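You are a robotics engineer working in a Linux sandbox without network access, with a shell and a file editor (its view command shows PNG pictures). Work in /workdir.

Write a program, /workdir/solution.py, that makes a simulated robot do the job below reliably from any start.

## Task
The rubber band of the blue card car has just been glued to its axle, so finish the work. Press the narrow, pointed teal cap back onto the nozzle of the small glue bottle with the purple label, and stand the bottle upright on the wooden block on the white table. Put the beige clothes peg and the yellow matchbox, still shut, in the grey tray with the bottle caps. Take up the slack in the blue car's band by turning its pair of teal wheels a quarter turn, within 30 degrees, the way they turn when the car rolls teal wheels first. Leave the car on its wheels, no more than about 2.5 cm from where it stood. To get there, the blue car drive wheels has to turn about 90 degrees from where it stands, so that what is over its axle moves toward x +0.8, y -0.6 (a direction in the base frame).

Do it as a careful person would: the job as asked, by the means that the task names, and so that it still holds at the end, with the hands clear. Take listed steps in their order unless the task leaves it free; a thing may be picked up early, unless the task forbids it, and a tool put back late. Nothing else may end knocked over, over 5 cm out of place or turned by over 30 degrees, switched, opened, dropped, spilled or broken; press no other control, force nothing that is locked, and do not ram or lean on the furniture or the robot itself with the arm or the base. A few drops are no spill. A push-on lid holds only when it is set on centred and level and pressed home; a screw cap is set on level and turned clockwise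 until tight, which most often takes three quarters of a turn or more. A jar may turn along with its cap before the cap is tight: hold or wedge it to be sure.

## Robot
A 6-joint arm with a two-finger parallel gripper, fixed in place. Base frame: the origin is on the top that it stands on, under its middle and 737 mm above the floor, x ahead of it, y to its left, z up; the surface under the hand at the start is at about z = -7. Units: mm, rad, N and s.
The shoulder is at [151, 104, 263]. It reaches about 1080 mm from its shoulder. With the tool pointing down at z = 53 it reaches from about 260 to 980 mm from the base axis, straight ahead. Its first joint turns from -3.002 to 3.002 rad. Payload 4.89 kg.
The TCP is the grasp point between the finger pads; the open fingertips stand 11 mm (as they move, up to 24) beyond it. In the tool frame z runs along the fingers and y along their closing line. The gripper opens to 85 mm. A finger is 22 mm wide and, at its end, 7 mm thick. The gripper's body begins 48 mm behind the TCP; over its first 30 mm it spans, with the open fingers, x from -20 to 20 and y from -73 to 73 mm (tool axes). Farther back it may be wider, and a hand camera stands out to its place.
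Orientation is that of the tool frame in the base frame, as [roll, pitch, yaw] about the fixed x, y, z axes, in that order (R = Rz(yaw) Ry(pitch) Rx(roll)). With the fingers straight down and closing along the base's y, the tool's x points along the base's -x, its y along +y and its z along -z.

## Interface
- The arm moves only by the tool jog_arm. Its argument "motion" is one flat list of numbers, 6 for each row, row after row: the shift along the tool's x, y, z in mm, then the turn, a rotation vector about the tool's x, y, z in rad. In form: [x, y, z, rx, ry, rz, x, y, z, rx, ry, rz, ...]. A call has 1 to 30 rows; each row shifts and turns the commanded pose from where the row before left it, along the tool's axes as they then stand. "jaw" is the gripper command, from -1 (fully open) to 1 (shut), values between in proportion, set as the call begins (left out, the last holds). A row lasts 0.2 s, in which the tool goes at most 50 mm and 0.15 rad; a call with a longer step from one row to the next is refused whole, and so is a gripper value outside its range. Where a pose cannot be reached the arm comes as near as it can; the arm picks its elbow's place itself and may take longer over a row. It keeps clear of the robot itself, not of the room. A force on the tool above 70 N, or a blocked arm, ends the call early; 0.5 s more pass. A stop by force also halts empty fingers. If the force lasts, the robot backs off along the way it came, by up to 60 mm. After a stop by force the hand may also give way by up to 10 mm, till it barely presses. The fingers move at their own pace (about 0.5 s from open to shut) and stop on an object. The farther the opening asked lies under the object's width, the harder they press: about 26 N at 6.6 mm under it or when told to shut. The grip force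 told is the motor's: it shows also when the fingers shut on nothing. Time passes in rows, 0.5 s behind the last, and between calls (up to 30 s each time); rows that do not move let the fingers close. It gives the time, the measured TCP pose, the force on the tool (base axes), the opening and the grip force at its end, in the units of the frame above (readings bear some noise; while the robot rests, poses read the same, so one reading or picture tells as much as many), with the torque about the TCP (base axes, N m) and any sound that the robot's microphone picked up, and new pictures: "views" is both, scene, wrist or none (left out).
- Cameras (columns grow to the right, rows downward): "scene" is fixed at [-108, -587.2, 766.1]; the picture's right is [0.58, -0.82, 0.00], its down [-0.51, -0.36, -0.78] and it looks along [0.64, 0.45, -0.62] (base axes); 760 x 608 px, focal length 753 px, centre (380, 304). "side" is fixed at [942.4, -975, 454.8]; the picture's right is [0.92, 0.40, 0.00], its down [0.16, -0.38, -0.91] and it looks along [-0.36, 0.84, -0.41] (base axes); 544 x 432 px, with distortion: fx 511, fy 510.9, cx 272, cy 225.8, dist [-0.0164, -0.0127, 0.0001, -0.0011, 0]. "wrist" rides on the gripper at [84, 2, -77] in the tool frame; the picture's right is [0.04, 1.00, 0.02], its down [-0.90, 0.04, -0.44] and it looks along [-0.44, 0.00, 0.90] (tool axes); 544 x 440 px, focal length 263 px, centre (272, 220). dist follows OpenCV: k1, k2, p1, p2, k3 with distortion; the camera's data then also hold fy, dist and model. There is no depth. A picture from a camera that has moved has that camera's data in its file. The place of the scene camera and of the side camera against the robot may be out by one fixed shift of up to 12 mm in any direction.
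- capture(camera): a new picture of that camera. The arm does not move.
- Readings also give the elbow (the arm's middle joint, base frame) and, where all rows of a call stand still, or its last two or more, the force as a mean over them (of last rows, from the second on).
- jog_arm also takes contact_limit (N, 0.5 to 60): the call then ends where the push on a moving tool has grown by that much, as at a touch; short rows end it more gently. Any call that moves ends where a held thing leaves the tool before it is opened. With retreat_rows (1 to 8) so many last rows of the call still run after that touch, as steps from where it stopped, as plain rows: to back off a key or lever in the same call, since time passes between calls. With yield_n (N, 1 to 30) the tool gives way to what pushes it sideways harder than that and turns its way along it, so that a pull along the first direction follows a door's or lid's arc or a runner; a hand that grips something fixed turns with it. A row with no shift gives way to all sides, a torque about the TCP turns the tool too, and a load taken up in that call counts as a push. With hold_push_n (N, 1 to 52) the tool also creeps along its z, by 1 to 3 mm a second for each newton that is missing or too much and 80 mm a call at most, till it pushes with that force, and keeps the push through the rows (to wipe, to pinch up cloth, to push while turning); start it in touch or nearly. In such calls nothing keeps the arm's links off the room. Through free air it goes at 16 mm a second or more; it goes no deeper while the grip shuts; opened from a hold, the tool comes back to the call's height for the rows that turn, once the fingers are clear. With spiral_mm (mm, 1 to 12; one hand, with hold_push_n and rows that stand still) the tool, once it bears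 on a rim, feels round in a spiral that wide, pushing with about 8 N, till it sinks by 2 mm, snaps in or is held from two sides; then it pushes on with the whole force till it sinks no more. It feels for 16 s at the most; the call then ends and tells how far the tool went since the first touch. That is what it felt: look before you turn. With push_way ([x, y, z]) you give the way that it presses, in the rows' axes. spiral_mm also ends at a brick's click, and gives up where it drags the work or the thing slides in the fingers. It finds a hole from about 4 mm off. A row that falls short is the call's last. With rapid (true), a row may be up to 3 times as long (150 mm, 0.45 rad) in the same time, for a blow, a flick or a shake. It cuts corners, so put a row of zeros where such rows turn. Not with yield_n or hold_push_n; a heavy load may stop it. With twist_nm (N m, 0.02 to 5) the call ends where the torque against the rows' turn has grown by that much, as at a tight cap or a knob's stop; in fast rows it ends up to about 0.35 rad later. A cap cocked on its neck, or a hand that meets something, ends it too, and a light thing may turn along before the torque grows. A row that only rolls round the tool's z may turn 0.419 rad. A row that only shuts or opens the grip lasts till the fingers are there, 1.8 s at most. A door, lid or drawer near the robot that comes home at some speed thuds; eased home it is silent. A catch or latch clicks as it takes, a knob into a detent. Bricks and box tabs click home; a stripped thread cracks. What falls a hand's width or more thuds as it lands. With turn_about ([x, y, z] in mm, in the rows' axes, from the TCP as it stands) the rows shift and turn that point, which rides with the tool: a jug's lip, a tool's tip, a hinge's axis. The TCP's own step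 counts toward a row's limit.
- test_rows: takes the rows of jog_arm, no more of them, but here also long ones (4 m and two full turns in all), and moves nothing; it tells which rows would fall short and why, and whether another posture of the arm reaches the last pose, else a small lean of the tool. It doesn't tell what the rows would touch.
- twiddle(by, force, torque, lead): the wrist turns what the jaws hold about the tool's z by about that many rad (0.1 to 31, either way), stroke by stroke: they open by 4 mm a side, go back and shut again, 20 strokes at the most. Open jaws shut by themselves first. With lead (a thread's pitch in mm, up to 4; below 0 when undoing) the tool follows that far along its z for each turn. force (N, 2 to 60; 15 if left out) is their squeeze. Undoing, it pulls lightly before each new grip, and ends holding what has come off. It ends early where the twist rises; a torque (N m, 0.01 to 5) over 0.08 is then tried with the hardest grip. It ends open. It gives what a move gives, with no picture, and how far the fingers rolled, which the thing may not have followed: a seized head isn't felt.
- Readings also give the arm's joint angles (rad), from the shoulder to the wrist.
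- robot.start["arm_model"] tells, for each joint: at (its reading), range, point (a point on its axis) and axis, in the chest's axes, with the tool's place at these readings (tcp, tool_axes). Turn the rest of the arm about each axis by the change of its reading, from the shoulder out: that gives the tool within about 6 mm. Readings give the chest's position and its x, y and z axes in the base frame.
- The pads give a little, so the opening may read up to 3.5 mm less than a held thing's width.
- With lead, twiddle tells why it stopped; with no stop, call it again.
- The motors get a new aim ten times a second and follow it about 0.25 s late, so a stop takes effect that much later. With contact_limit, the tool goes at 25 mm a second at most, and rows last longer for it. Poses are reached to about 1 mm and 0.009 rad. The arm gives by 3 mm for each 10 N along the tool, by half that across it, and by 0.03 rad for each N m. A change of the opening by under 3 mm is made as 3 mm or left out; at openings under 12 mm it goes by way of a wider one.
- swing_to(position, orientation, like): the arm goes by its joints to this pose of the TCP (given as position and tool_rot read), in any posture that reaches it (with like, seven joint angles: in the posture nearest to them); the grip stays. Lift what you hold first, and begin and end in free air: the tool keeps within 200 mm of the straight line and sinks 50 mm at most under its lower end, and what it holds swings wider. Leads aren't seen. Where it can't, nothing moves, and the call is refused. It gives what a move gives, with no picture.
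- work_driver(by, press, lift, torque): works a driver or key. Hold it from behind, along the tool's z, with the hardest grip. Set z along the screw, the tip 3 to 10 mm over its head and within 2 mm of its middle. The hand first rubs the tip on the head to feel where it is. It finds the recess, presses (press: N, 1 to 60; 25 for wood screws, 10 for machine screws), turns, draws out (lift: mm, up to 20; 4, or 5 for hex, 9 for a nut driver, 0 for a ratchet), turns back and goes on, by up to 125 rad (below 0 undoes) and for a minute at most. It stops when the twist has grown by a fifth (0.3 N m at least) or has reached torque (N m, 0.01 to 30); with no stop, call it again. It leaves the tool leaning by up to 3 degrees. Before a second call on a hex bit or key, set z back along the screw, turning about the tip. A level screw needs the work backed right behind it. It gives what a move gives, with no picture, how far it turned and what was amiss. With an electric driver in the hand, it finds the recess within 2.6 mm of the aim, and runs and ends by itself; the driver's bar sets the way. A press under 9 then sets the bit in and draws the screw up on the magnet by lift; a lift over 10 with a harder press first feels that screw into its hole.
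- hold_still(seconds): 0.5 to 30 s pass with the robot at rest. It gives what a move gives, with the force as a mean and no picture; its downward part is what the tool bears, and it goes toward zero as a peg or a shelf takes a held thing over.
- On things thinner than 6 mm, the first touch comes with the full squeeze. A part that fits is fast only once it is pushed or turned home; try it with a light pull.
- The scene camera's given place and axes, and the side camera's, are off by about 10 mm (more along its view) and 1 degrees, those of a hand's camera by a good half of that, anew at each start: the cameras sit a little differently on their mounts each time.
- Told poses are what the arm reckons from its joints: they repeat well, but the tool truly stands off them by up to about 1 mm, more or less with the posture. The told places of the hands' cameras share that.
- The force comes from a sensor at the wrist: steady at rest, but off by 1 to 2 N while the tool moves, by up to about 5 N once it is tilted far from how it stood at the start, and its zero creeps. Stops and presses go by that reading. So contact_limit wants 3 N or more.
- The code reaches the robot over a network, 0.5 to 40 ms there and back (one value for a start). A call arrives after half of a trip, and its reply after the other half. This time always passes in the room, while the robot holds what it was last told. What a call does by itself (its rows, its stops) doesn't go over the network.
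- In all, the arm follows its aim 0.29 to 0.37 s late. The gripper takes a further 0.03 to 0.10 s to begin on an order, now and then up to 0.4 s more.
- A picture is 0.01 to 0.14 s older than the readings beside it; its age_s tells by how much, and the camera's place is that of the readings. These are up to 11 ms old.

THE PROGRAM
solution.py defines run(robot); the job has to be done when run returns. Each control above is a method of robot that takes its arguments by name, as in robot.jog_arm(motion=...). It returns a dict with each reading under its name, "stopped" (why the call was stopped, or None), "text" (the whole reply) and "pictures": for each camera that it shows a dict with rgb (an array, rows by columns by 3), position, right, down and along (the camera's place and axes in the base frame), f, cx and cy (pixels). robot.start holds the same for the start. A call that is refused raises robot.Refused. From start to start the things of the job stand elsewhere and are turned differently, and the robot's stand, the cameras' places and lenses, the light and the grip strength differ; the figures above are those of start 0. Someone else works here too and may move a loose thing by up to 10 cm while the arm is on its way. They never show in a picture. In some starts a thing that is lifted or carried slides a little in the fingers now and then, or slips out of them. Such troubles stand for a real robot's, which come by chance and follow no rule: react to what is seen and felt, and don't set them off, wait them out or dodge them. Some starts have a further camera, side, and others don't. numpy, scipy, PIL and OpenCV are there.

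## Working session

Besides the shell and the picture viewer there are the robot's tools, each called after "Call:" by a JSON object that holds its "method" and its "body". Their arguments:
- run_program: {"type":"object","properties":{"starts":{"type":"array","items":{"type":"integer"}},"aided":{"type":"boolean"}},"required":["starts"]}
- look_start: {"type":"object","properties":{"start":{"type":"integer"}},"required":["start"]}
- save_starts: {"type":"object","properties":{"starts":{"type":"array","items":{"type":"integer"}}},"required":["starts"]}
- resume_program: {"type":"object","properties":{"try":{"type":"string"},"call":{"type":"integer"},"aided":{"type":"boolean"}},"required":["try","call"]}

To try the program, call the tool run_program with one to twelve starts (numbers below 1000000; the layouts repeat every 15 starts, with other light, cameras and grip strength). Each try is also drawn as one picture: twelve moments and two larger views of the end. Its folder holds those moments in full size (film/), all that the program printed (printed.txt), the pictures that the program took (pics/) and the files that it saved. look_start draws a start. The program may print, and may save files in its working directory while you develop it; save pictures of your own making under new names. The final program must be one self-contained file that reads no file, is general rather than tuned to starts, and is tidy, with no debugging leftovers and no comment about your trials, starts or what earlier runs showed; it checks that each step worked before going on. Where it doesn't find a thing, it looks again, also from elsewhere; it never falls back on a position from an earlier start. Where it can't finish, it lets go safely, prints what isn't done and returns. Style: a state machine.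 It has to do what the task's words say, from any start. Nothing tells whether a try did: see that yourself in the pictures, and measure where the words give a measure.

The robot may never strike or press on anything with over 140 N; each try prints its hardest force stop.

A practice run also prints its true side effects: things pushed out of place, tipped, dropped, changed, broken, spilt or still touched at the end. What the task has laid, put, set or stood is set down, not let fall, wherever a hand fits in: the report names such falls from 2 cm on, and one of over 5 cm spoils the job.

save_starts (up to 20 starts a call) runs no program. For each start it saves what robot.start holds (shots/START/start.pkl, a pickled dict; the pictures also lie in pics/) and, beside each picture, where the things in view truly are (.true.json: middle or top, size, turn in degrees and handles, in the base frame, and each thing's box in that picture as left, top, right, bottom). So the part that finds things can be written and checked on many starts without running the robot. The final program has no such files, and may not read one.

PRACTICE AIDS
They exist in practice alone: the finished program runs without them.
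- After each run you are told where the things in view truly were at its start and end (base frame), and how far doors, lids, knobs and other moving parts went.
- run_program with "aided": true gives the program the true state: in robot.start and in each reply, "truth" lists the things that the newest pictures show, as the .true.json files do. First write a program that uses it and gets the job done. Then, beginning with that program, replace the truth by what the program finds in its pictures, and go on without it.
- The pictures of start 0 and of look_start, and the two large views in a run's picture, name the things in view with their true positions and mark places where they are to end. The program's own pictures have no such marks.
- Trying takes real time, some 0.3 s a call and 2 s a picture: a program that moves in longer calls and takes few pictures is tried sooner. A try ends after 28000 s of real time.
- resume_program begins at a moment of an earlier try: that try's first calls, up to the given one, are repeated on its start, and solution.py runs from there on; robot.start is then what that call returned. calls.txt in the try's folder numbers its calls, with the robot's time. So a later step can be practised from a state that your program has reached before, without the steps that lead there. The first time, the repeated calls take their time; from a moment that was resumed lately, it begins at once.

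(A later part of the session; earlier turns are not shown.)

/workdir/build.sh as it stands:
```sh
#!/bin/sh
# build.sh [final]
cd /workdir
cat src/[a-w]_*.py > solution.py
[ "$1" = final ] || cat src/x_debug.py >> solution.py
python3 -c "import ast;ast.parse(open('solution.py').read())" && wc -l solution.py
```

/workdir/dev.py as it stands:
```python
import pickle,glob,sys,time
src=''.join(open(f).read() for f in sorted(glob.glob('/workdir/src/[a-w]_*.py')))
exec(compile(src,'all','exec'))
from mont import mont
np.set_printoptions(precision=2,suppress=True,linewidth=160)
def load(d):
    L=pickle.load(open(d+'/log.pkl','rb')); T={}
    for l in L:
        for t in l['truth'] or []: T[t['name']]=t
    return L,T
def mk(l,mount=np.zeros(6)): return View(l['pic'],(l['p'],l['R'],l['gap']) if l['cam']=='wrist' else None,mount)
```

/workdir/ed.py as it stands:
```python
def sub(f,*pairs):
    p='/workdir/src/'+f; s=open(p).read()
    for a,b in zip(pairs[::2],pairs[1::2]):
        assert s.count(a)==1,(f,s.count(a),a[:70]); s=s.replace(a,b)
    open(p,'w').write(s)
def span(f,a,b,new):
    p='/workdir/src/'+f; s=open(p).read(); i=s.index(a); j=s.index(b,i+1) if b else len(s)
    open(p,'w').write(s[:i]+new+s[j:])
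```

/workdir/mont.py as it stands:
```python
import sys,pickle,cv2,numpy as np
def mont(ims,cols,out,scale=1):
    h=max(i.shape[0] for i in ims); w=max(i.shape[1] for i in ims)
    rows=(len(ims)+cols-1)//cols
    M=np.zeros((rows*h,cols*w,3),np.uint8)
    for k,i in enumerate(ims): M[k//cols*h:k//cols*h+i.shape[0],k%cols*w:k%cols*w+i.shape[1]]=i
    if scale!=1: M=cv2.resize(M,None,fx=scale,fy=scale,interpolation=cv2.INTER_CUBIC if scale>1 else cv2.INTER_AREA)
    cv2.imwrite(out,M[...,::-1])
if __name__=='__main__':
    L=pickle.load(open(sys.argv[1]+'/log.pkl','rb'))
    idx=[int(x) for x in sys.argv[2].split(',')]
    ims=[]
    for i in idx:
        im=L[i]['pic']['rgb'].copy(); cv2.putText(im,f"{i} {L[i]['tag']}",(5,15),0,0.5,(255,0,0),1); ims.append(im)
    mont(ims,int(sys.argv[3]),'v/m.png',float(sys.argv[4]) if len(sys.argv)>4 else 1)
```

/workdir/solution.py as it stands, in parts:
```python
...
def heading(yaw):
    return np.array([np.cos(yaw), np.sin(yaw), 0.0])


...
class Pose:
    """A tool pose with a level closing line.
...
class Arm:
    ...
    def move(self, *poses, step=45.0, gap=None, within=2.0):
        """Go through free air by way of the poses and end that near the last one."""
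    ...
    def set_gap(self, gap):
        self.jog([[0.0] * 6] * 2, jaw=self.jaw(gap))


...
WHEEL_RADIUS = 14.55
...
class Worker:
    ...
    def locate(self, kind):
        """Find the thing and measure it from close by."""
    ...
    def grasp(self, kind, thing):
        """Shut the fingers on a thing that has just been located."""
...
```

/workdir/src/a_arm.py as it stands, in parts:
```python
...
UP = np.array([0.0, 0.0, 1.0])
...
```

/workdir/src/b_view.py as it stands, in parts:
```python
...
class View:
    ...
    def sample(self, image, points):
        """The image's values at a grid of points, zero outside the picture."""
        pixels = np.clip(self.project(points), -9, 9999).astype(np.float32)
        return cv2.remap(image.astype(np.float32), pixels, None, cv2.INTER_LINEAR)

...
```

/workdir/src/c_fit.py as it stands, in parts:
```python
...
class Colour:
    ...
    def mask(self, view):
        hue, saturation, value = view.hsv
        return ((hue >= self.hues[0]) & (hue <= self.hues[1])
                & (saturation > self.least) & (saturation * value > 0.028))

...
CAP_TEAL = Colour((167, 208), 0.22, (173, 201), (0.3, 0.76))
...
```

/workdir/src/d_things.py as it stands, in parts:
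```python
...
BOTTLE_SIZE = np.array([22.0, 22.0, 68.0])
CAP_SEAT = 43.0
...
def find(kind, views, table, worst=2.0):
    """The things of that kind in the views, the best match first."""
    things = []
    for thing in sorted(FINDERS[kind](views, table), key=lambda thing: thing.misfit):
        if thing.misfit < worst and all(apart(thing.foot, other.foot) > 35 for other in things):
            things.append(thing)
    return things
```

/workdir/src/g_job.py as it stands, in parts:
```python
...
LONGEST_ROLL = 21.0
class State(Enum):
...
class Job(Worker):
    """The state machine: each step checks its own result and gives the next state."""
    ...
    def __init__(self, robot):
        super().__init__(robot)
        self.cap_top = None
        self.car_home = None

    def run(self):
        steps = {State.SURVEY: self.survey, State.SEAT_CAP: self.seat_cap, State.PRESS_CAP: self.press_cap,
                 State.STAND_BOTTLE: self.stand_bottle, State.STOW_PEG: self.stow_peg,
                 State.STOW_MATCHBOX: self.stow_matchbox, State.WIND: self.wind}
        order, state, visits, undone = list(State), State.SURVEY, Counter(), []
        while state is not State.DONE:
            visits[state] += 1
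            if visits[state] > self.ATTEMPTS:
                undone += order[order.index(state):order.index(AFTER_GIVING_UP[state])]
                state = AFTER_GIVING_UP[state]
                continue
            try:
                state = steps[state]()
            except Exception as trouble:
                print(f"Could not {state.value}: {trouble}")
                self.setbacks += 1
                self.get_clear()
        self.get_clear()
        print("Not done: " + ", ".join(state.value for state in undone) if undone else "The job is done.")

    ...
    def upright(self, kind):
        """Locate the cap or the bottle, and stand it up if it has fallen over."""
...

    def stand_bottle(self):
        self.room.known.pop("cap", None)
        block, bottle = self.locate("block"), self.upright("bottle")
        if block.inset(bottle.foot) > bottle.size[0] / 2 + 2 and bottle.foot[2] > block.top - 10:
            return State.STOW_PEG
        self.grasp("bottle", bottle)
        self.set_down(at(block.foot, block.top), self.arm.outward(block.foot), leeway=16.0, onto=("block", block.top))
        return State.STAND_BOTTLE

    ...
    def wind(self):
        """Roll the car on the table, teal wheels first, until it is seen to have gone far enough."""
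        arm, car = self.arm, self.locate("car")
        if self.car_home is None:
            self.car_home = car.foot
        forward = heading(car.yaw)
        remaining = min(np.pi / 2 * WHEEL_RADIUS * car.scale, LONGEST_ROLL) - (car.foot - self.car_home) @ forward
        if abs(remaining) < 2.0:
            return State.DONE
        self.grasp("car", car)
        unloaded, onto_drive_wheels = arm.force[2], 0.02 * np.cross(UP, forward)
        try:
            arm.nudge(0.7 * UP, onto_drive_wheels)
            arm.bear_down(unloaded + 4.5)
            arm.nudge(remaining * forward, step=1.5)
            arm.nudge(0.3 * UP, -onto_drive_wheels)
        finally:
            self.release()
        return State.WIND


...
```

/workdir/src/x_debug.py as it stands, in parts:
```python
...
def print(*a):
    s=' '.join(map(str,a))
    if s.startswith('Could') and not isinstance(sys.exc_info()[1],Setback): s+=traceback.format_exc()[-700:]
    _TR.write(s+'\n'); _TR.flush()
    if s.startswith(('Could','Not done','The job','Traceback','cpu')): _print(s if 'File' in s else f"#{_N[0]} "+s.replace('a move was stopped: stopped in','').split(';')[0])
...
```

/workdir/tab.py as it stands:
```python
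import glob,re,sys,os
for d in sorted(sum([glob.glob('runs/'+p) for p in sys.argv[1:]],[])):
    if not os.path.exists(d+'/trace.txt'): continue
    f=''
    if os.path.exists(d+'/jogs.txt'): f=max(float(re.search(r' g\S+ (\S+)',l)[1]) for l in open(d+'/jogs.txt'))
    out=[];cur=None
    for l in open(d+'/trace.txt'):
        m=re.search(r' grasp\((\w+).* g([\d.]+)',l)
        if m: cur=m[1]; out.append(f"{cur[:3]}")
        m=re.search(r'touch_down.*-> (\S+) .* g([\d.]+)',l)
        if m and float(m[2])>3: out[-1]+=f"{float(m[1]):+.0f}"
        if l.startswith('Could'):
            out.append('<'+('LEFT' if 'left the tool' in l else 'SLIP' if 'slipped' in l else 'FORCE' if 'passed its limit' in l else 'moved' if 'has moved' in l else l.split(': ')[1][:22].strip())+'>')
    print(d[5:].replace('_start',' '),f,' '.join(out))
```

View /workdir/v/t.png

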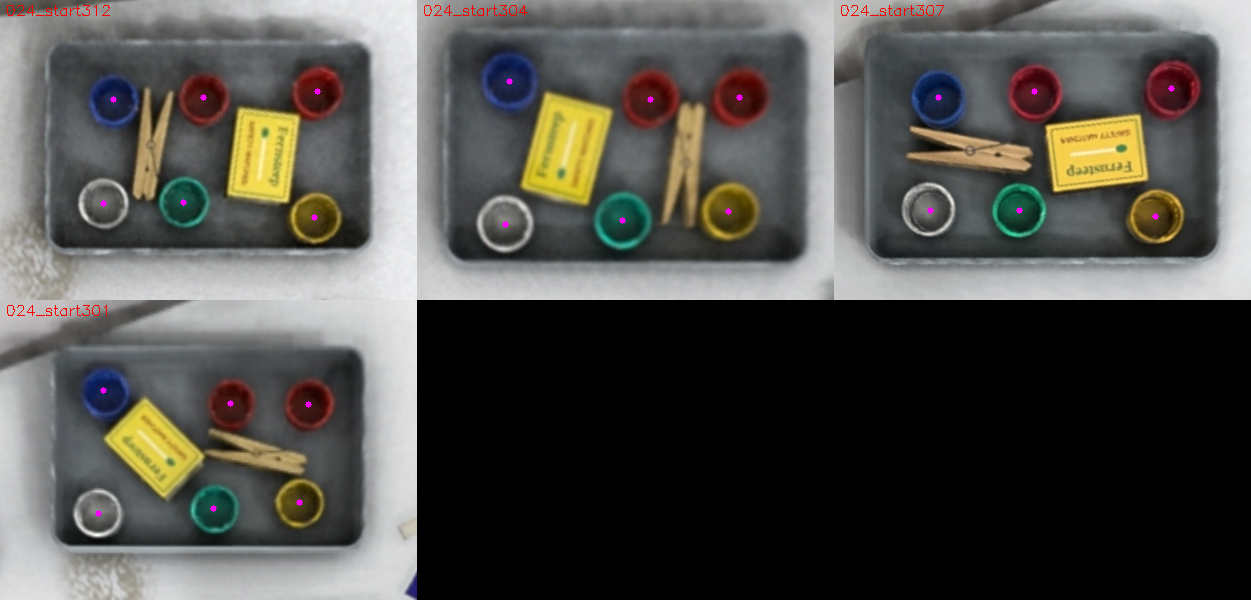

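Call:
{"method": "run_program", "body": {"starts": [315,318,320,321,323,328,329,330]}}

```text
start 315: the program ran to its end; ended at 481 s after 238 calls; force stops 0; side effects: none; picture: runs/028_start315/film.png
truly, at the start (base frame, mm): instant glue bottle middle [530.0, -457.0, 26.0], turned 66.0 degrees; wooden block top top [600.0, -426.0, 15.0], turned -34.0 degrees; beige clothes peg middle [948.0, -374.0, -2.0], turned -146.0 degrees; cap tray middle [427.0, 400.0, 3.0], turned 137.0 degrees; matchbox middle [696.0, -196.0, 1.0], turned -161.0 degrees; blue car drive wheels middle [524.0, -103.0, 7.0], turned to -0.0 degrees (shut 0.0, open 360.0); matchstick middle [553.0, -302.0, -6.0], turned -59.0 degrees; instant glue cap middle [386.0, -262.0, 7.0], turned -79.0 degrees; matchstick middle [663.0, -267.0, -6.0], turned -66.0 degrees; rubber band middle [511.0, -88.0, 10.0]; wooden block middle [600.0, -426.0, 4.0], turned -40.0 degrees; matchstick middle [695.0, -274.0, -6.0], turned -25.0 degrees; rubber band car middle [492.0, -79.0, 10.0], turned -40.0 degrees; matchbox tray middle [696.0, -196.0, -2.0], slid to 0.0 (shut 0.0, open 42.0); blue car front wheels middle [460.0, -56.0, 8.0], turned to -0.0 degrees (shut 0.0, open 360.0); rubber band middle [752.0, -91.0, -6.0]
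truly, at the end (base frame, mm): instant glue bottle middle [599.0, -426.0, 47.0], turned 105.0 degrees; wooden block top top [600.0, -426.0, 15.0], turned -34.0 degrees; beige clothes peg middle [444.0, 380.0, 2.0], turned -51.0 degrees; cap tray middle [427.0, 400.0, 3.0], turned 137.0 degrees; matchbox middle [391.0, 426.0, 4.0], turned -117.0 degrees; blue car drive wheels middle [541.0, -116.0, 7.0], turned to 88.3 degrees (shut 0.0, open 360.0); rubber band car middle [508.0, -93.0, 10.0], turned -40.0 degrees; rubber band middle [528.0, -102.0, 10.0]; blue car front wheels middle [477.0, -69.0, 8.0], turned to 0.6 degrees (shut 0.0, open 360.0); pierced orange bottle cap middle [467.0, 122.0, -1.0], turned -87.0 degrees; matchstick middle [553.0, -302.0, -6.0], turned -59.0 degrees; rubber band middle [752.0, -91.0, -6.0]; matchstick middle [663.0, -267.0, -6.0], turned -66.0 degrees; wheel and axle middle [390.0, 127.0, 25.0], turned -40.0 degrees; pierced green bottle cap middle [519.0, 167.0, -1.0], turned -56.0 degrees; matchstick middle [695.0, -274.0, -6.0], turned -25.0 degrees
truly, parts that move: blue car drive wheels turns from 0 (shut) to 360 (open) degrees: -0 at the start, -1.3 to 89.1 on the way, 88.3 at the end; matchbox tray slides from 0 (shut) to 42 (open) mm: 0 at the start, 0 to 0 on the way, 0 at the end; blue car front wheels turns from 0 (shut) to 360 (open) degrees: -0 at the start, -0.1 to 1 on the way, 0.6 at the end; jaw of the beige clothes peg turns from 0 (shut) to 20 (open) degrees: -0 at the start, -0 to -0 on the way, -0 at the end; glue gun switch slides from 0 (shut) to 12 (open) mm: 0 at the start, 0 to 0 on the way, 0 at the end; glue gun trigger slides from 0 (shut) to 11 (open) mm: -0 at the start, -0 to -0 on the way,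 -0 at the end; jaw of the red clothes peg turns from 0 (shut) to 20 (open) degrees: -0 at the start, -0 to -0 on the way, -0 at the end; yellow car front wheels turns from 0 (shut) to 360 (open) degrees: -0 at the start, -0 to -0 on the way, -0 at the end
#238 The job is done.
#238 cpu 67 pics 59

start 318: the program ran to its end; ended at 574 s after 286 calls; force stops 0; side effects: none; picture: runs/028_start318/film.png
truly, at the start (base frame, mm): instant glue bottle middle [591.0, -150.0, 33.0], turned 2.0 degrees; wooden block top top [961.0, -50.0, 21.0], turned 0.0 degrees; beige clothes peg middle [1012.0, 411.0, 2.0], turned -53.0 degrees; cap tray middle [277.0, 581.0, 8.0], turned -16.0 degrees; matchbox middle [820.0, 264.0, 5.0], turned 58.0 degrees; blue car drive wheels middle [692.0, 201.0, 13.0], turned to -0.0 degrees (shut 0.0, open 360.0); blue car front wheels middle [604.0, 205.0, 13.0], turned to -0.0 degrees (shut 0.0, open 360.0); rubber band car middle [648.0, 203.0, 15.0], turned -6.0 degrees; rubber band middle [671.0, 206.0, 15.0]; instant glue cap middle [657.0, -18.0, 13.0], turned -10.0 degrees; card offcut middle [392.0, 222.0, -2.0], turned 127.0 degrees; wheel and axle middle [426.0, 330.0, 32.0], turned -6.0 degrees; card offcut middle [336.0, 226.0, -2.0], turned 69.0 degrees; pierced orange bottle cap middle [508.0, 380.0, 3.0], turned -5.0 degrees; reed sleeve middle [343.0, 331.0, 0.0], turned 10.0 degrees; wheel and axle middle [423.0, 405.0, 32.0], turned 24.0 degrees
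truly, at the end (base frame, mm): instant glue bottle middle [961.0, -50.0, 57.0], turned 10.0 degrees; wooden block top top [961.0, -50.0, 21.0], turned 0.0 degrees; beige clothes peg middle [306.0, 568.0, 7.0], turned 67.0 degrees; cap tray middle [277.0, 581.0, 8.0], turned -16.0 degrees; matchbox middle [246.0, 594.0, 9.0], turned 59.0 degrees; blue car drive wheels middle [713.0, 200.0, 13.0], turned to 77.2 degrees (shut 0.0, open 360.0); rubber band car middle [668.0, 202.0, 15.0], turned -6.0 degrees; rubber band middle [691.0, 205.0, 15.0]; blue car front wheels middle [624.0, 204.0, 13.0], turned to -0.6 degrees (shut 0.0, open 360.0); matchstick middle [846.0, 130.0, -2.0], turned 66.0 degrees; matchstick end middle [855.0, 150.0, -2.0], turned 66.0 degrees; pierced orange bottle cap middle [508.0, 380.0, 3.0], turned -5.0 degrees; rubber band middle [895.0, 353.0, -2.0]; matchstick middle [946.0, 206.0, -2.0], turned -67.0 degrees; wheel and axle middle [426.0, 330.0, 32.0], turned -6.0 degrees; matchstick middle [925.0, 89.0, -2.0], turned -21.0 degrees
truly, parts that move: blue car drive wheels turns from 0 (shut) to 360 (open) degrees: -0 at the start, -3.7 to 78.3 on the way, 77.2 at the end; blue car front wheels turns from 0 (shut) to 360 (open) degrees: -0 at the start, -0.6 to 0.2 on the way, -0.6 at the end; matchbox tray slides from 0 (shut) to 47 (open) mm: 0 at the start, 0 to 0 on the way, 0 at the end; jaw of the beige clothes peg turns from 0 (shut) to 20 (open) degrees: -0 at the start, -0 to -0 on the way, -0 at the end; yellow car front wheels turns from 0 (shut) to 360 (open) degrees: -0 at the start, -0 to -0 on the way, -0 at the end; yellow car drive wheels turns from 0 (shut) to 360 (open) degrees: -0 at the start, -0 to -0 on the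 way, -0 at the end; glue gun switch slides from 0 (shut) to 14 (open) mm: 0 at the start, 0 to 0 on the way, 0 at the end; glue gun trigger slides from 0 (shut) to 12 (open) mm: -0 at the start, -0 to -0 on the way, -0 at the end
#92 Could not stand the bottle on the block:  row 12: the held thing left the tool
#286 The job is done.
#286 cpu 84 pics 71

start 320: the program ran to its end; ended at 438 s after 224 calls; force stops 0; side effects: none; picture: runs/028_start320/film.png
truly, at the start (base frame, mm): instant glue bottle middle [661.0, -112.0, 31.0], turned 93.0 degrees; wooden block top top [801.0, -35.0, 20.0], turned 1.0 degrees; beige clothes peg middle [751.0, 49.0, 5.0], turned -174.0 degrees; cap tray middle [194.0, 519.0, 9.0], turned -14.0 degrees; matchbox middle [964.0, 144.0, 7.0], turned -43.0 degrees; blue car drive wheels middle [565.0, 179.0, 13.0], turned to 0.0 degrees (shut 0.0, open 360.0); instant glue cap middle [536.0, -6.0, 13.0], turned -4.0 degrees
truly, at the end (base frame, mm): instant glue bottle middle [802.0, -36.0, 52.0], turned 110.0 degrees; wooden block top top [801.0, -35.0, 20.0], turned 1.0 degrees; beige clothes peg middle [168.0, 534.0, 8.0], turned -112.0 degrees; cap tray middle [194.0, 519.0, 9.0], turned -14.0 degrees; matchbox middle [222.0, 510.0, 10.0], turned 70.0 degrees; blue car drive wheels middle [585.0, 177.0, 13.0], turned to 91.4 degrees (shut 0.0, open 360.0); rubber band car middle [547.0, 178.0, 15.0], turned -5.0 degrees; rubber band middle [567.0, 182.0, 16.0]; blue car front wheels middle [509.0, 179.0, 14.0], turned to -1.5 degrees (shut 0.0, open 360.0); matchstick middle [718.0, 145.0, 1.0], turned 49.0 degrees; matchstick middle [731.0, 136.0, 1.0], turned -6.0 degrees; pierced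 orange bottle cap middle [408.0, 333.0, 5.0], turned 42.0 degrees; matchstick middle [762.0, 193.0, 1.0], turned -43.0 degrees; rubber band middle [738.0, 313.0, 0.0]; wheel and axle middle [332.0, 286.0, 30.0], turned -5.0 degrees; pierced green bottle cap middle [386.0, 390.0, 5.0], turned 21.0 degrees
truly, parts that move: blue car drive wheels turns from 0 (shut) to 360 (open) degrees: 0 at the start, -1.2 to 92.6 on the way, 91.4 at the end; blue car front wheels turns from 0 (shut) to 360 (open) degrees: 0 at the start, -1.5 to 0.1 on the way, -1.5 at the end; jaw of the beige clothes peg turns from 0 (shut) to 20 (open) degrees: -0 at the start, -0 to 0.8 on the way, -0 at the end; yellow car front wheels turns from 0 (shut) to 360 (open) degrees: -0 at the start, -0 to -0 on the way, -0 at the end; matchbox tray slides from 0 (shut) to 41 (open) mm: 0 at the start, 0 to 0 on the way, 0 at the end; glue gun switch slides from 0 (shut) to 12 (open) mm: 0 at the start, 0 to 0 on the way, 0 at the end; glue gun trigger slides from 0 (shut) to 10 (open) mm: -0 at the start, -0 to -0 on the way, -0 at the end; jaw of the red clothes peg turns from 0 (shut) to 20 (open) degrees: -0 at the start, -0 to -0 on the way, -0 at the end
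#224 The job is done.
#224 cpu 60 pics 56

start 321: the program ran to its end; ended at 457 s after 216 calls; force stops 0; side effects: none; picture: runs/028_start321/film.png
truly, at the start (base frame, mm): instant glue bottle middle [466.0, -95.0, 28.0], turned -95.0 degrees; wooden block top top [805.0, -6.0, 16.0], turned 2.0 degrees; beige clothes peg middle [856.0, 406.0, -2.0], turned 60.0 degrees; cap tray middle [79.0, 580.0, 3.0], turned 172.0 degrees; matchbox middle [988.0, 147.0, 1.0], turned -138.0 degrees; blue car drive wheels middle [538.0, 231.0, 8.0], turned to 0.0 degrees (shut 0.0, open 360.0); instant glue cap middle [518.0, 23.0, 8.0], turned -52.0 degrees; matchstick middle [690.0, 136.0, -6.0], turned -10.0 degrees; wooden block middle [805.0, -6.0, 5.0], turned -4.0 degrees; rubber band car middle [494.0, 231.0, 10.0], turned -4.0 degrees; rubber band middle [517.0, 235.0, 11.0]; blue car front wheels middle [452.0, 232.0, 9.0], turned to 0.0 degrees (shut 0.0, open 360.0)
truly, at the end (base frame, mm): instant glue bottle middle [804.0, -6.0, 51.0], turned -61.0 degrees; wooden block top top [805.0, -6.0, 16.0], turned 2.0 degrees; beige clothes peg middle [48.0, 577.0, 2.0], turned 157.0 degrees; cap tray middle [79.0, 580.0, 3.0], turned 172.0 degrees; matchbox middle [117.0, 573.0, 5.0], turned -8.0 degrees; blue car drive wheels middle [559.0, 230.0, 8.0], turned to 81.8 degrees (shut 0.0, open 360.0); rubber band car middle [516.0, 231.0, 10.0], turned -4.0 degrees; rubber band middle [538.0, 234.0, 11.0]; blue car front wheels middle [473.0, 232.0, 9.0], turned to -1.4 degrees (shut 0.0, open 360.0); matchstick middle [708.0, 227.0, -6.0], turned 35.0 degrees; matchstick middle [690.0, 136.0, -6.0], turned -10.0 degrees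; pierced orange bottle cap middle [348.0, 407.0, -1.0], turned -28.0 degrees; matchstick middle [763.0, 176.0, -6.0], turned -85.0 degrees; rubber band middle [731.0, 383.0, -6.0]; matchstick end middle [765.0, 155.0, -6.0], turned -85.0 degrees; wheel and axle middle [276.0, 349.0, 27.0], turned -4.0 degrees
truly, parts that move: blue car drive wheels turns from 0 (shut) to 360 (open) degrees: 0 at the start, -1.3 to 83.1 on the way, 81.8 at the end; blue car front wheels turns from 0 (shut) to 360 (open) degrees: 0 at the start, -1.4 to 0.4 on the way, -1.4 at the end; matchbox tray slides from 0 (shut) to 46 (open) mm: 0 at the start, 0 to 0 on the way, 0 at the end; glue gun switch slides from 0 (shut) to 13 (open) mm: 0 at the start, 0 to 0 on the way, 0 at the end; jaw of the beige clothes peg turns from 0 (shut) to 20 (open) degrees: -0 at the start, -0 to 1.6 on the way, -0 at the end; glue gun trigger slides from 0 (shut) to 11 (open) mm: -0 at the start, -0 to -0 on the way, -0 at the end; yellow car drive wheels turns from 0 (shut) to 360 (open) degrees: -0 at the start, -0 to -0 on the way, -0 at the end; yellow car front wheels turns from 0 (shut) to 360 (open) degrees: -0 at the start, -0 to -0 on the way, -0 at the end
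#216 The job is done.
#216 cpu 71 pics 55

start 323: the program ran to its end; ended at 440 s after 214 calls; force stops 0; side effects: none; picture: runs/028_start323/film.png
truly, at the start (base frame, mm): instant glue bottle middle [683.0, -105.0, 34.0], turned 8.0 degrees; wooden block top top [901.0, 56.0, 22.0], turned 4.0 degrees; beige clothes peg middle [755.0, 283.0, 5.0], turned 114.0 degrees; cap tray middle [272.0, 630.0, 10.0], turned -4.0 degrees; matchbox middle [900.0, 195.0, 7.0], turned -135.0 degrees; blue car drive wheels middle [626.0, 279.0, 14.0], turned to 0.0 degrees (shut 0.0, open 360.0); instant glue cap middle [621.0, 72.0, 14.0], turned -58.0 degrees
truly, at the end (base frame, mm): instant glue bottle middle [901.0, 56.0, 57.0], turned 18.0 degrees; wooden block top top [901.0, 56.0, 22.0], turned 4.0 degrees; beige clothes peg middle [314.0, 624.0, 9.0], turned 168.0 degrees; cap tray middle [272.0, 630.0, 10.0], turned -4.0 degrees; matchbox middle [239.0, 637.0, 11.0], turned 4.0 degrees; blue car drive wheels middle [647.0, 278.0, 14.0], turned to 83.4 degrees (shut 0.0, open 360.0); rubber band car middle [604.0, 277.0, 17.0], turned -2.0 degrees; rubber band middle [626.0, 282.0, 17.0]; blue car front wheels middle [562.0, 277.0, 15.0], turned to 76.0 degrees (shut 0.0, open 360.0); matchstick middle [810.0, 196.0, 1.0], turned -13.0 degrees; pierced orange bottle cap middle [445.0, 439.0, 5.0], turned -5.0 degrees; matchstick middle [825.0, 227.0, 1.0], turned -47.0 degrees; matchstick middle [837.0, 233.0, 1.0], turned -14.0 degrees; matchstick end middle [839.0, 211.0, 1.0], turned -47.0 degrees; rubber band middle [811.0, 439.0, 0.0]; wheel and axle middle [362.0, 386.0, 33.0], turned -2.0 degrees
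truly, parts that move: blue car drive wheels turns from 0 (shut) to 360 (open) degrees: 0 at the start, -1.4 to 83.9 on the way, 83.4 at the end; blue car front wheels turns from 0 (shut) to 360 (open) degrees: 0 at the start, -0.2 to 76.6 on the way, 76 at the end; jaw of the beige clothes peg turns from 0 (shut) to 20 (open) degrees: -0 at the start, -0 to 0.5 on the way, -0 at the end; matchbox tray slides from 0 (shut) to 45 (open) mm: 0 at the start, 0 to 0 on the way, 0 at the end
#214 The job is done.
#214 cpu 71 pics 53

start 328: the program ran to its end; ended at 496 s after 254 calls; force stops 0; side effects: none; picture: runs/028_start328/film.png
truly, at the start (base frame, mm): instant glue bottle middle [740.0, 120.0, 34.0], turned -98.0 degrees; wooden block top top [876.0, 94.0, 21.0], turned 11.0 degrees; beige clothes peg middle [832.0, 262.0, 3.0], turned 167.0 degrees; cap tray middle [168.0, 587.0, 8.0], turned 18.0 degrees; matchbox middle [754.0, 418.0, 6.0], turned 147.0 degrees; blue car drive wheels middle [566.0, 291.0, 13.0], turned to 0.0 degrees (shut 0.0, open 360.0); wheel and axle middle [265.0, 443.0, 33.0], turned 35.0 degrees; pierced orange bottle cap middle [342.0, 428.0, 4.0], turned 23.0 degrees; wheel and axle middle [282.0, 370.0, 33.0], turned 5.0 degrees; pierced green bottle cap middle [346.0, 505.0, 4.0], turned 33.0 degrees; short card strip middle [183.0, 444.0, -2.0], turned -8.0 degrees; bottle cap middle [237.0, 576.0, 8.0], turned 178.0 degrees; reed sleeve middle [199.0, 386.0, 1.0], turned -92.0 degrees; reed sleeve middle [201.0, 356.0, 1.0], turned 15.0 degrees; bottle cap middle [173.0, 560.0, 8.0], turned 138.0 degrees; short card strip middle [135.0, 455.0, -2.0], turned -10.0 degrees
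truly, at the end (base frame, mm): instant glue bottle middle [875.0, 94.0, 57.0], turned -106.0 degrees; wooden block top top [876.0, 94.0, 21.0], turned 11.0 degrees; beige clothes peg middle [197.0, 600.0, 7.0], turned 9.0 degrees; cap tray middle [168.0, 587.0, 8.0], turned 18.0 degrees; matchbox middle [132.0, 575.0, 10.0], turned -170.0 degrees; blue car drive wheels middle [587.0, 293.0, 13.0], turned to 79.3 degrees (shut 0.0, open 360.0); rubber band car middle [543.0, 287.0, 15.0], turned 5.0 degrees; rubber band middle [565.0, 295.0, 16.0]; blue car front wheels middle [500.0, 281.0, 14.0], turned to -0.6 degrees (shut 0.0, open 360.0); matchstick middle [748.0, 287.0, -1.0], turned 65.0 degrees; matchstick end middle [757.0, 307.0, -1.0], turned 65.0 degrees; matchstick middle [752.0, 237.0, -1.0], turned -57.0 degrees; matchstick end middle [764.0, 219.0, -1.0], turned -57.0 degrees; pierced orange bottle cap middle [342.0, 428.0, 4.0], turned 23.0 degrees; rubber band middle [738.0, 477.0, -2.0]; wheel and axle middle [282.0, 370.0, 33.0], turned 5.0 degrees
truly, parts that move: blue car drive wheels turns from 0 (shut) to 360 (open) degrees: 0 at the start, -1.2 to 79.3 on the way, 79.3 at the end; blue car front wheels turns from 0 (shut) to 360 (open) degrees: 0 at the start, -0.6 to 0.1 on the way, -0.6 at the end; jaw of the beige clothes peg turns from 0 (shut) to 20 (open) degrees: -0 at the start, -0 to -0 on the way, -0 at the end; matchbox tray slides from 0 (shut) to 47 (open) mm: 0 at the start, 0 to 0 on the way, 0 at the end; yellow car front wheels turns from 0 (shut) to 360 (open) degrees: -0 at the start, -0 to -0 on the way, -0 at the end; yellow car drive wheels turns from 0 (shut) to 360 (open) degrees: -0 at the start, -0 to -0 on the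 way, -0 at the end; glue gun trigger slides from 0 (shut) to 12 (open) mm: -0 at the start, -0 to -0 on the way, -0 at the end; glue gun switch slides from 0 (shut) to 14 (open) mm: 0 at the start, 0 to 0 on the way, 0 at the end
#98 Could not stand the bottle on the block:  row 5: the held thing left the tool
#254 The job is done.
#254 cpu 81 pics 65

start 329: the program ran to its end; ended at 578 s after 281 calls; force stops 0; side effects: none; picture: runs/028_start329/film.png
truly, at the start (base frame, mm): instant glue bottle middle [510.0, 117.0, 29.0], turned -137.0 degrees; wooden block top top [919.0, 103.0, 16.0], turned 12.0 degrees; beige clothes peg middle [728.0, 374.0, -3.0], turned -119.0 degrees; cap tray middle [28.0, 575.0, 3.0], turned -86.0 degrees; matchbox middle [1021.0, 224.0, 0.0], turned 53.0 degrees; blue car drive wheels middle [606.0, 297.0, 8.0], turned to -0.0 degrees (shut 0.0, open 360.0); pierced orange bottle cap middle [385.0, 448.0, -1.0], turned -28.0 degrees; pierced green bottle cap middle [376.0, 511.0, -1.0], turned 94.0 degrees; wheel and axle middle [302.0, 445.0, 28.0], turned 36.0 degrees; wheel and axle middle [320.0, 371.0, 28.0], turned 6.0 degrees; short card strip middle [250.0, 496.0, -7.0], turned 28.0 degrees; blue car front wheels middle [519.0, 283.0, 9.0], turned to -0.0 degrees (shut 0.0, open 360.0); rubber band car middle [562.0, 290.0, 10.0], turned 6.0 degrees; reed sleeve middle [236.0, 387.0, -5.0], turned 100.0 degrees; rubber band middle [584.0, 298.0, 11.0]; reed sleeve middle [239.0, 356.0, -5.0], turned 22.0 degrees
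truly, at the end (base frame, mm): instant glue bottle middle [919.0, 103.0, 52.0], turned -133.0 degrees; wooden block top top [919.0, 103.0, 16.0], turned 12.0 degrees; beige clothes peg middle [30.0, 618.0, 2.0], turned -95.0 degrees; cap tray middle [28.0, 575.0, 3.0], turned -86.0 degrees; matchbox middle [33.0, 539.0, 5.0], turned 102.0 degrees; blue car drive wheels middle [627.0, 299.0, 8.0], turned to 79.4 degrees (shut 0.0, open 360.0); rubber band car middle [583.0, 292.0, 10.0], turned 5.0 degrees; rubber band middle [605.0, 300.0, 11.0]; blue car front wheels middle [540.0, 286.0, 9.0], turned to -0.1 degrees (shut 0.0, open 360.0); matchstick middle [793.0, 324.0, -6.0], turned 34.0 degrees; matchstick middle [783.0, 201.0, -6.0], turned 17.0 degrees; pierced orange bottle cap middle [385.0, 448.0, -1.0], turned -28.0 degrees; matchstick end middle [804.0, 207.0, -6.0], turned 17.0 degrees; wheel and axle middle [320.0, 371.0, 28.0], turned 6.0 degrees; rubber band middle [776.0, 485.0, -7.0]; card offcut middle [318.0, 223.0, -7.0], turned 169.0 degrees
truly, parts that move: blue car drive wheels turns from 0 (shut) to 360 (open) degrees: -0 at the start, -3.8 to 80 on the way, 79.4 at the end; blue car front wheels turns from 0 (shut) to 360 (open) degrees: -0 at the start, -0.1 to 0.6 on the way, -0.1 at the end; jaw of the beige clothes peg turns from 0 (shut) to 20 (open) degrees: -0 at the start, -0 to -0 on the way, -0 at the end; matchbox tray slides from 0 (shut) to 47 (open) mm: 0 at the start, 0 to 0 on the way, 0 at the end; yellow car front wheels turns from 0 (shut) to 360 (open) degrees: -0 at the start, -0 to -0 on the way, -0 at the end; glue gun switch slides from 0 (shut) to 14 (open) mm: 0 at the start, 0 to 0 on the way, 0 at the end
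#110 Could not stand the bottle on the block:  row 12: the held thing left the tool
#281 The job is done.
#281 cpu 100 pics 76

start 330: the program ran to its end; ended at 495 s after 243 calls; force stops 0; side effects: none; picture: runs/028_start330/film.png
truly, at the start (base frame, mm): instant glue bottle middle [531.0, -457.0, 26.0], turned 66.0 degrees; wooden block top top [600.0, -426.0, 15.0], turned -34.0 degrees; beige clothes peg middle [948.0, -373.0, -2.0], turned -146.0 degrees; cap tray middle [427.0, 400.0, 3.0], turned 137.0 degrees; matchbox middle [696.0, -196.0, 1.0], turned -161.0 degrees; blue car drive wheels middle [524.0, -103.0, 7.0], turned to -0.0 degrees (shut 0.0, open 360.0); rubber band middle [511.0, -88.0, 10.0]; matchbox tray middle [696.0, -196.0, -2.0], slid to 0.0 (shut 0.0, open 42.0); matchstick middle [553.0, -302.0, -6.0], turned -59.0 degrees; matchstick middle [664.0, -267.0, -6.0], turned -66.0 degrees; rubber band car middle [492.0, -79.0, 10.0], turned -40.0 degrees; matchstick middle [695.0, -274.0, -6.0], turned -25.0 degrees; blue car front wheels middle [460.0, -55.0, 8.0], turned to -0.0 degrees (shut 0.0, open 360.0); instant glue cap middle [387.0, -262.0, 7.0], turned -79.0 degrees; rubber band middle [752.0, -91.0, -6.0]; wooden block middle [600.0, -426.0, 4.0], turned -40.0 degrees
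truly, at the end (base frame, mm): instant glue bottle middle [600.0, -425.0, 47.0], turned 120.0 degrees; wooden block top top [600.0, -426.0, 15.0], turned -34.0 degrees; beige clothes peg middle [406.0, 422.0, 2.0], turned -141.0 degrees; cap tray middle [427.0, 400.0, 3.0], turned 137.0 degrees; matchbox middle [446.0, 376.0, 4.0], turned -141.0 degrees; blue car drive wheels middle [540.0, -116.0, 7.0], turned to 88.9 degrees (shut 0.0, open 360.0); rubber band car middle [508.0, -92.0, 10.0], turned -40.0 degrees; rubber band middle [527.0, -101.0, 10.0]; blue car front wheels middle [476.0, -69.0, 8.0], turned to -4.2 degrees (shut 0.0, open 360.0); matchstick middle [553.0, -302.0, -6.0], turned -59.0 degrees; pierced orange bottle cap middle [467.0, 122.0, -1.0], turned -87.0 degrees; matchstick middle [664.0, -267.0, -6.0], turned -66.0 degrees; rubber band middle [752.0, -91.0, -6.0]; wheel and axle middle [390.0, 127.0, 25.0], turned -40.0 degrees; matchstick middle [695.0, -274.0, -6.0], turned -25.0 degrees; pierced green bottle cap middle [519.0, 168.0, -1.0], turned -56.0 degrees
truly, parts that move: blue car drive wheels turns from 0 (shut) to 360 (open) degrees: -0 at the start, -0.1 to 90.4 on the way, 88.9 at the end; matchbox tray slides from 0 (shut) to 42 (open) mm: 0 at the start, 0 to 0 on the way, 0 at the end; blue car front wheels turns from 0 (shut) to 360 (open) degrees: -0 at the start, -4.2 to 0.1 on the way, -4.2 at the end; jaw of the beige clothes peg turns from 0 (shut) to 20 (open) degrees: -0 at the start, -0 to -0 on the way, -0 at the end; glue gun switch slides from 0 (shut) to 12 (open) mm: 0 at the start, 0 to 0 on the way, 0 at the end; glue gun trigger slides from 0 (shut) to 11 (open) mm: -0 at the start, -0 to -0 on the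 way, -0 at the end; jaw of the red clothes peg turns from 0 (shut) to 20 (open) degrees: -0 at the start, -0 to -0 on the way, -0 at the end
#243 The job is done.
#243 cpu 68 pics 61
```

```bash
cd /workdir && python3 tab.py '028*'; cat > t_capped.py <<'E'
from dev import *
from multiprocessing import Pool
def one(d):
    try:
        L,T=load(d); mount=np.load(d+'/mount.npy'); table=pickle.load(open(d+'/room.pkl','rb'))['table']
    except Exception: return ''
    idx=[i for i,l in enumerate(L) if l['tag']=='bottle']; out=[]
    for a,b in zip(idx[::2],idx[1::2]):
        V=[mk(L[i],mount) for i in (a,b)]
        f=find('bottle',V,table)
        if not f: out.append('--'); continue
        bottle=f[0]
        if bottle.fallen: out.append('F'); continue
        neck=bottle.foot+np.arange(CAP_SEAT+4,BOTTLE_SIZE[2]-4)[:,None,None]*bottle.scale*UP
        out.append('/'.join(f"{v.sample(CAP_TEAL.mask(v),neck).mean():.1f}" for v in V))
    return d[-7:]+' '+' '.join(out)
with Pool(6) as p: print('\n'.join(x for x in p.map(one,sorted(glob.glob('runs/02[01248]_*'))) if x))
E
python3 t_capped.py | sed 's/1\.0/1/g;s/0\.0/0/g' | awk '{ $1=""; print }' | sort | uniq -c
```

```text
028 315 29.7 cap+4 bot+0 peg-0 peg-0 mat-0 car
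028 318 23.6 cap+5 bot <LEFT> bot+0 peg+0 peg+0 mat+9 car
028 320 59.4 cap+3 bot+0 peg-0 mat-1 car
028 321 69.9 cap+5 bot+0 peg+0 mat-0 car
028 323 20.9 cap+4 bot+0 peg+0 mat-0 car
028 328 87.3 cap+6 bot <LEFT> bot+0 peg+0 mat+0 car
028 329 60.5 cap+6 bot <LEFT> bot+0 peg+0 mat-0 mat+6 car
028 330 58.0 cap+4 bot+0 peg-0 peg-0 mat-0 car
     14  0/0 1/1 1/1
      1  0/0 1/1 1/1 1/1
      4  0/0 1/1 1/1 1/1 1/1
      1  0/0 1/1 1/1 1/1 1/1 1/1 1/1
```

```bash
cd /workdir && python3 - <<'E'
from ed import *
sub('g_job.py','''        self.cap_top = None
''','''        self.undone = []
        self.cap_top = None
''',
'''        order, state, visits, undone = list(State), State.SURVEY, Counter(), []
''','''        order, state, visits = list(State), State.SURVEY, Counter()
''',
'''                undone += order''','''                self.undone += order''',
'''        print("Not done: " + ", ".join(state.value for state in undone) if undone else "The job is done.")''',
'''        print("Not done: " + ", ".join(state.value for state in self.undone) if self.undone else "The job is done.")''',
'''    def stand_bottle(self):
''','''    def wears_cap(self, bottle):
        neck = bottle.foot + np.arange(CAP_SEAT + 4, BOTTLE_SIZE[2] - 4)[:, None, None] * bottle.scale * UP
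        return any(view.sample(CAP_TEAL.mask(view), neck).mean() > 0.3 for view in self.close_views["bottle"])

    def stand_bottle(self):
''',
'''        block, bottle = self.locate("block"), self.upright("bottle")
''','''        block, bottle = self.locate("block"), self.upright("bottle")
        if not (self.wears_cap(bottle) or State.PRESS_CAP in self.undone):
            return State.SEAT_CAP
''',
'''        if self.car_home is None:
            self.car_home = car.foot
        forward = heading(car.yaw)
        remaining = min(np.pi / 2 * WHEEL_RADIUS * car.scale, LONGEST_ROLL) - (car.foot - self.car_home) @ forward
''','''        home, forward = car.foot if self.car_home is None else self.car_home, heading(car.yaw)
        remaining = min(np.pi / 2 * WHEEL_RADIUS * car.scale, LONGEST_ROLL) - (car.foot - home) @ forward
''',
'''        self.grasp("car", car)
''','''        self.grasp("car", car)
        self.car_home = home
''')
E
cat > exp_cap.py <<'E'

_ST={'n':0}
_pc=Job.press_cap
def _press(self):
    r=_pc(self); _ST['n']+=1
    return State.SEAT_CAP if _ST['n']==1 else r
Job.press_cap=_press
_cb=Job.confirm_bottle
def _confirm(self,bottle):
    if not _ST.get('dropped'):
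        _ST['dropped']=1
        p=self.arm.pose
        self.arm.move(Pose(p.point+25*UP,p.yaw,-0.5)); self.arm.set_gap(40); self.arm.set_gap(5)
    return _cb(self,bottle)
Job.confirm_bottle=_confirm
Job.stow_peg=lambda self: State.DONE
E
./build.sh; cat exp_cap.py >> solution.py
```

```text
1760 solution.py
```

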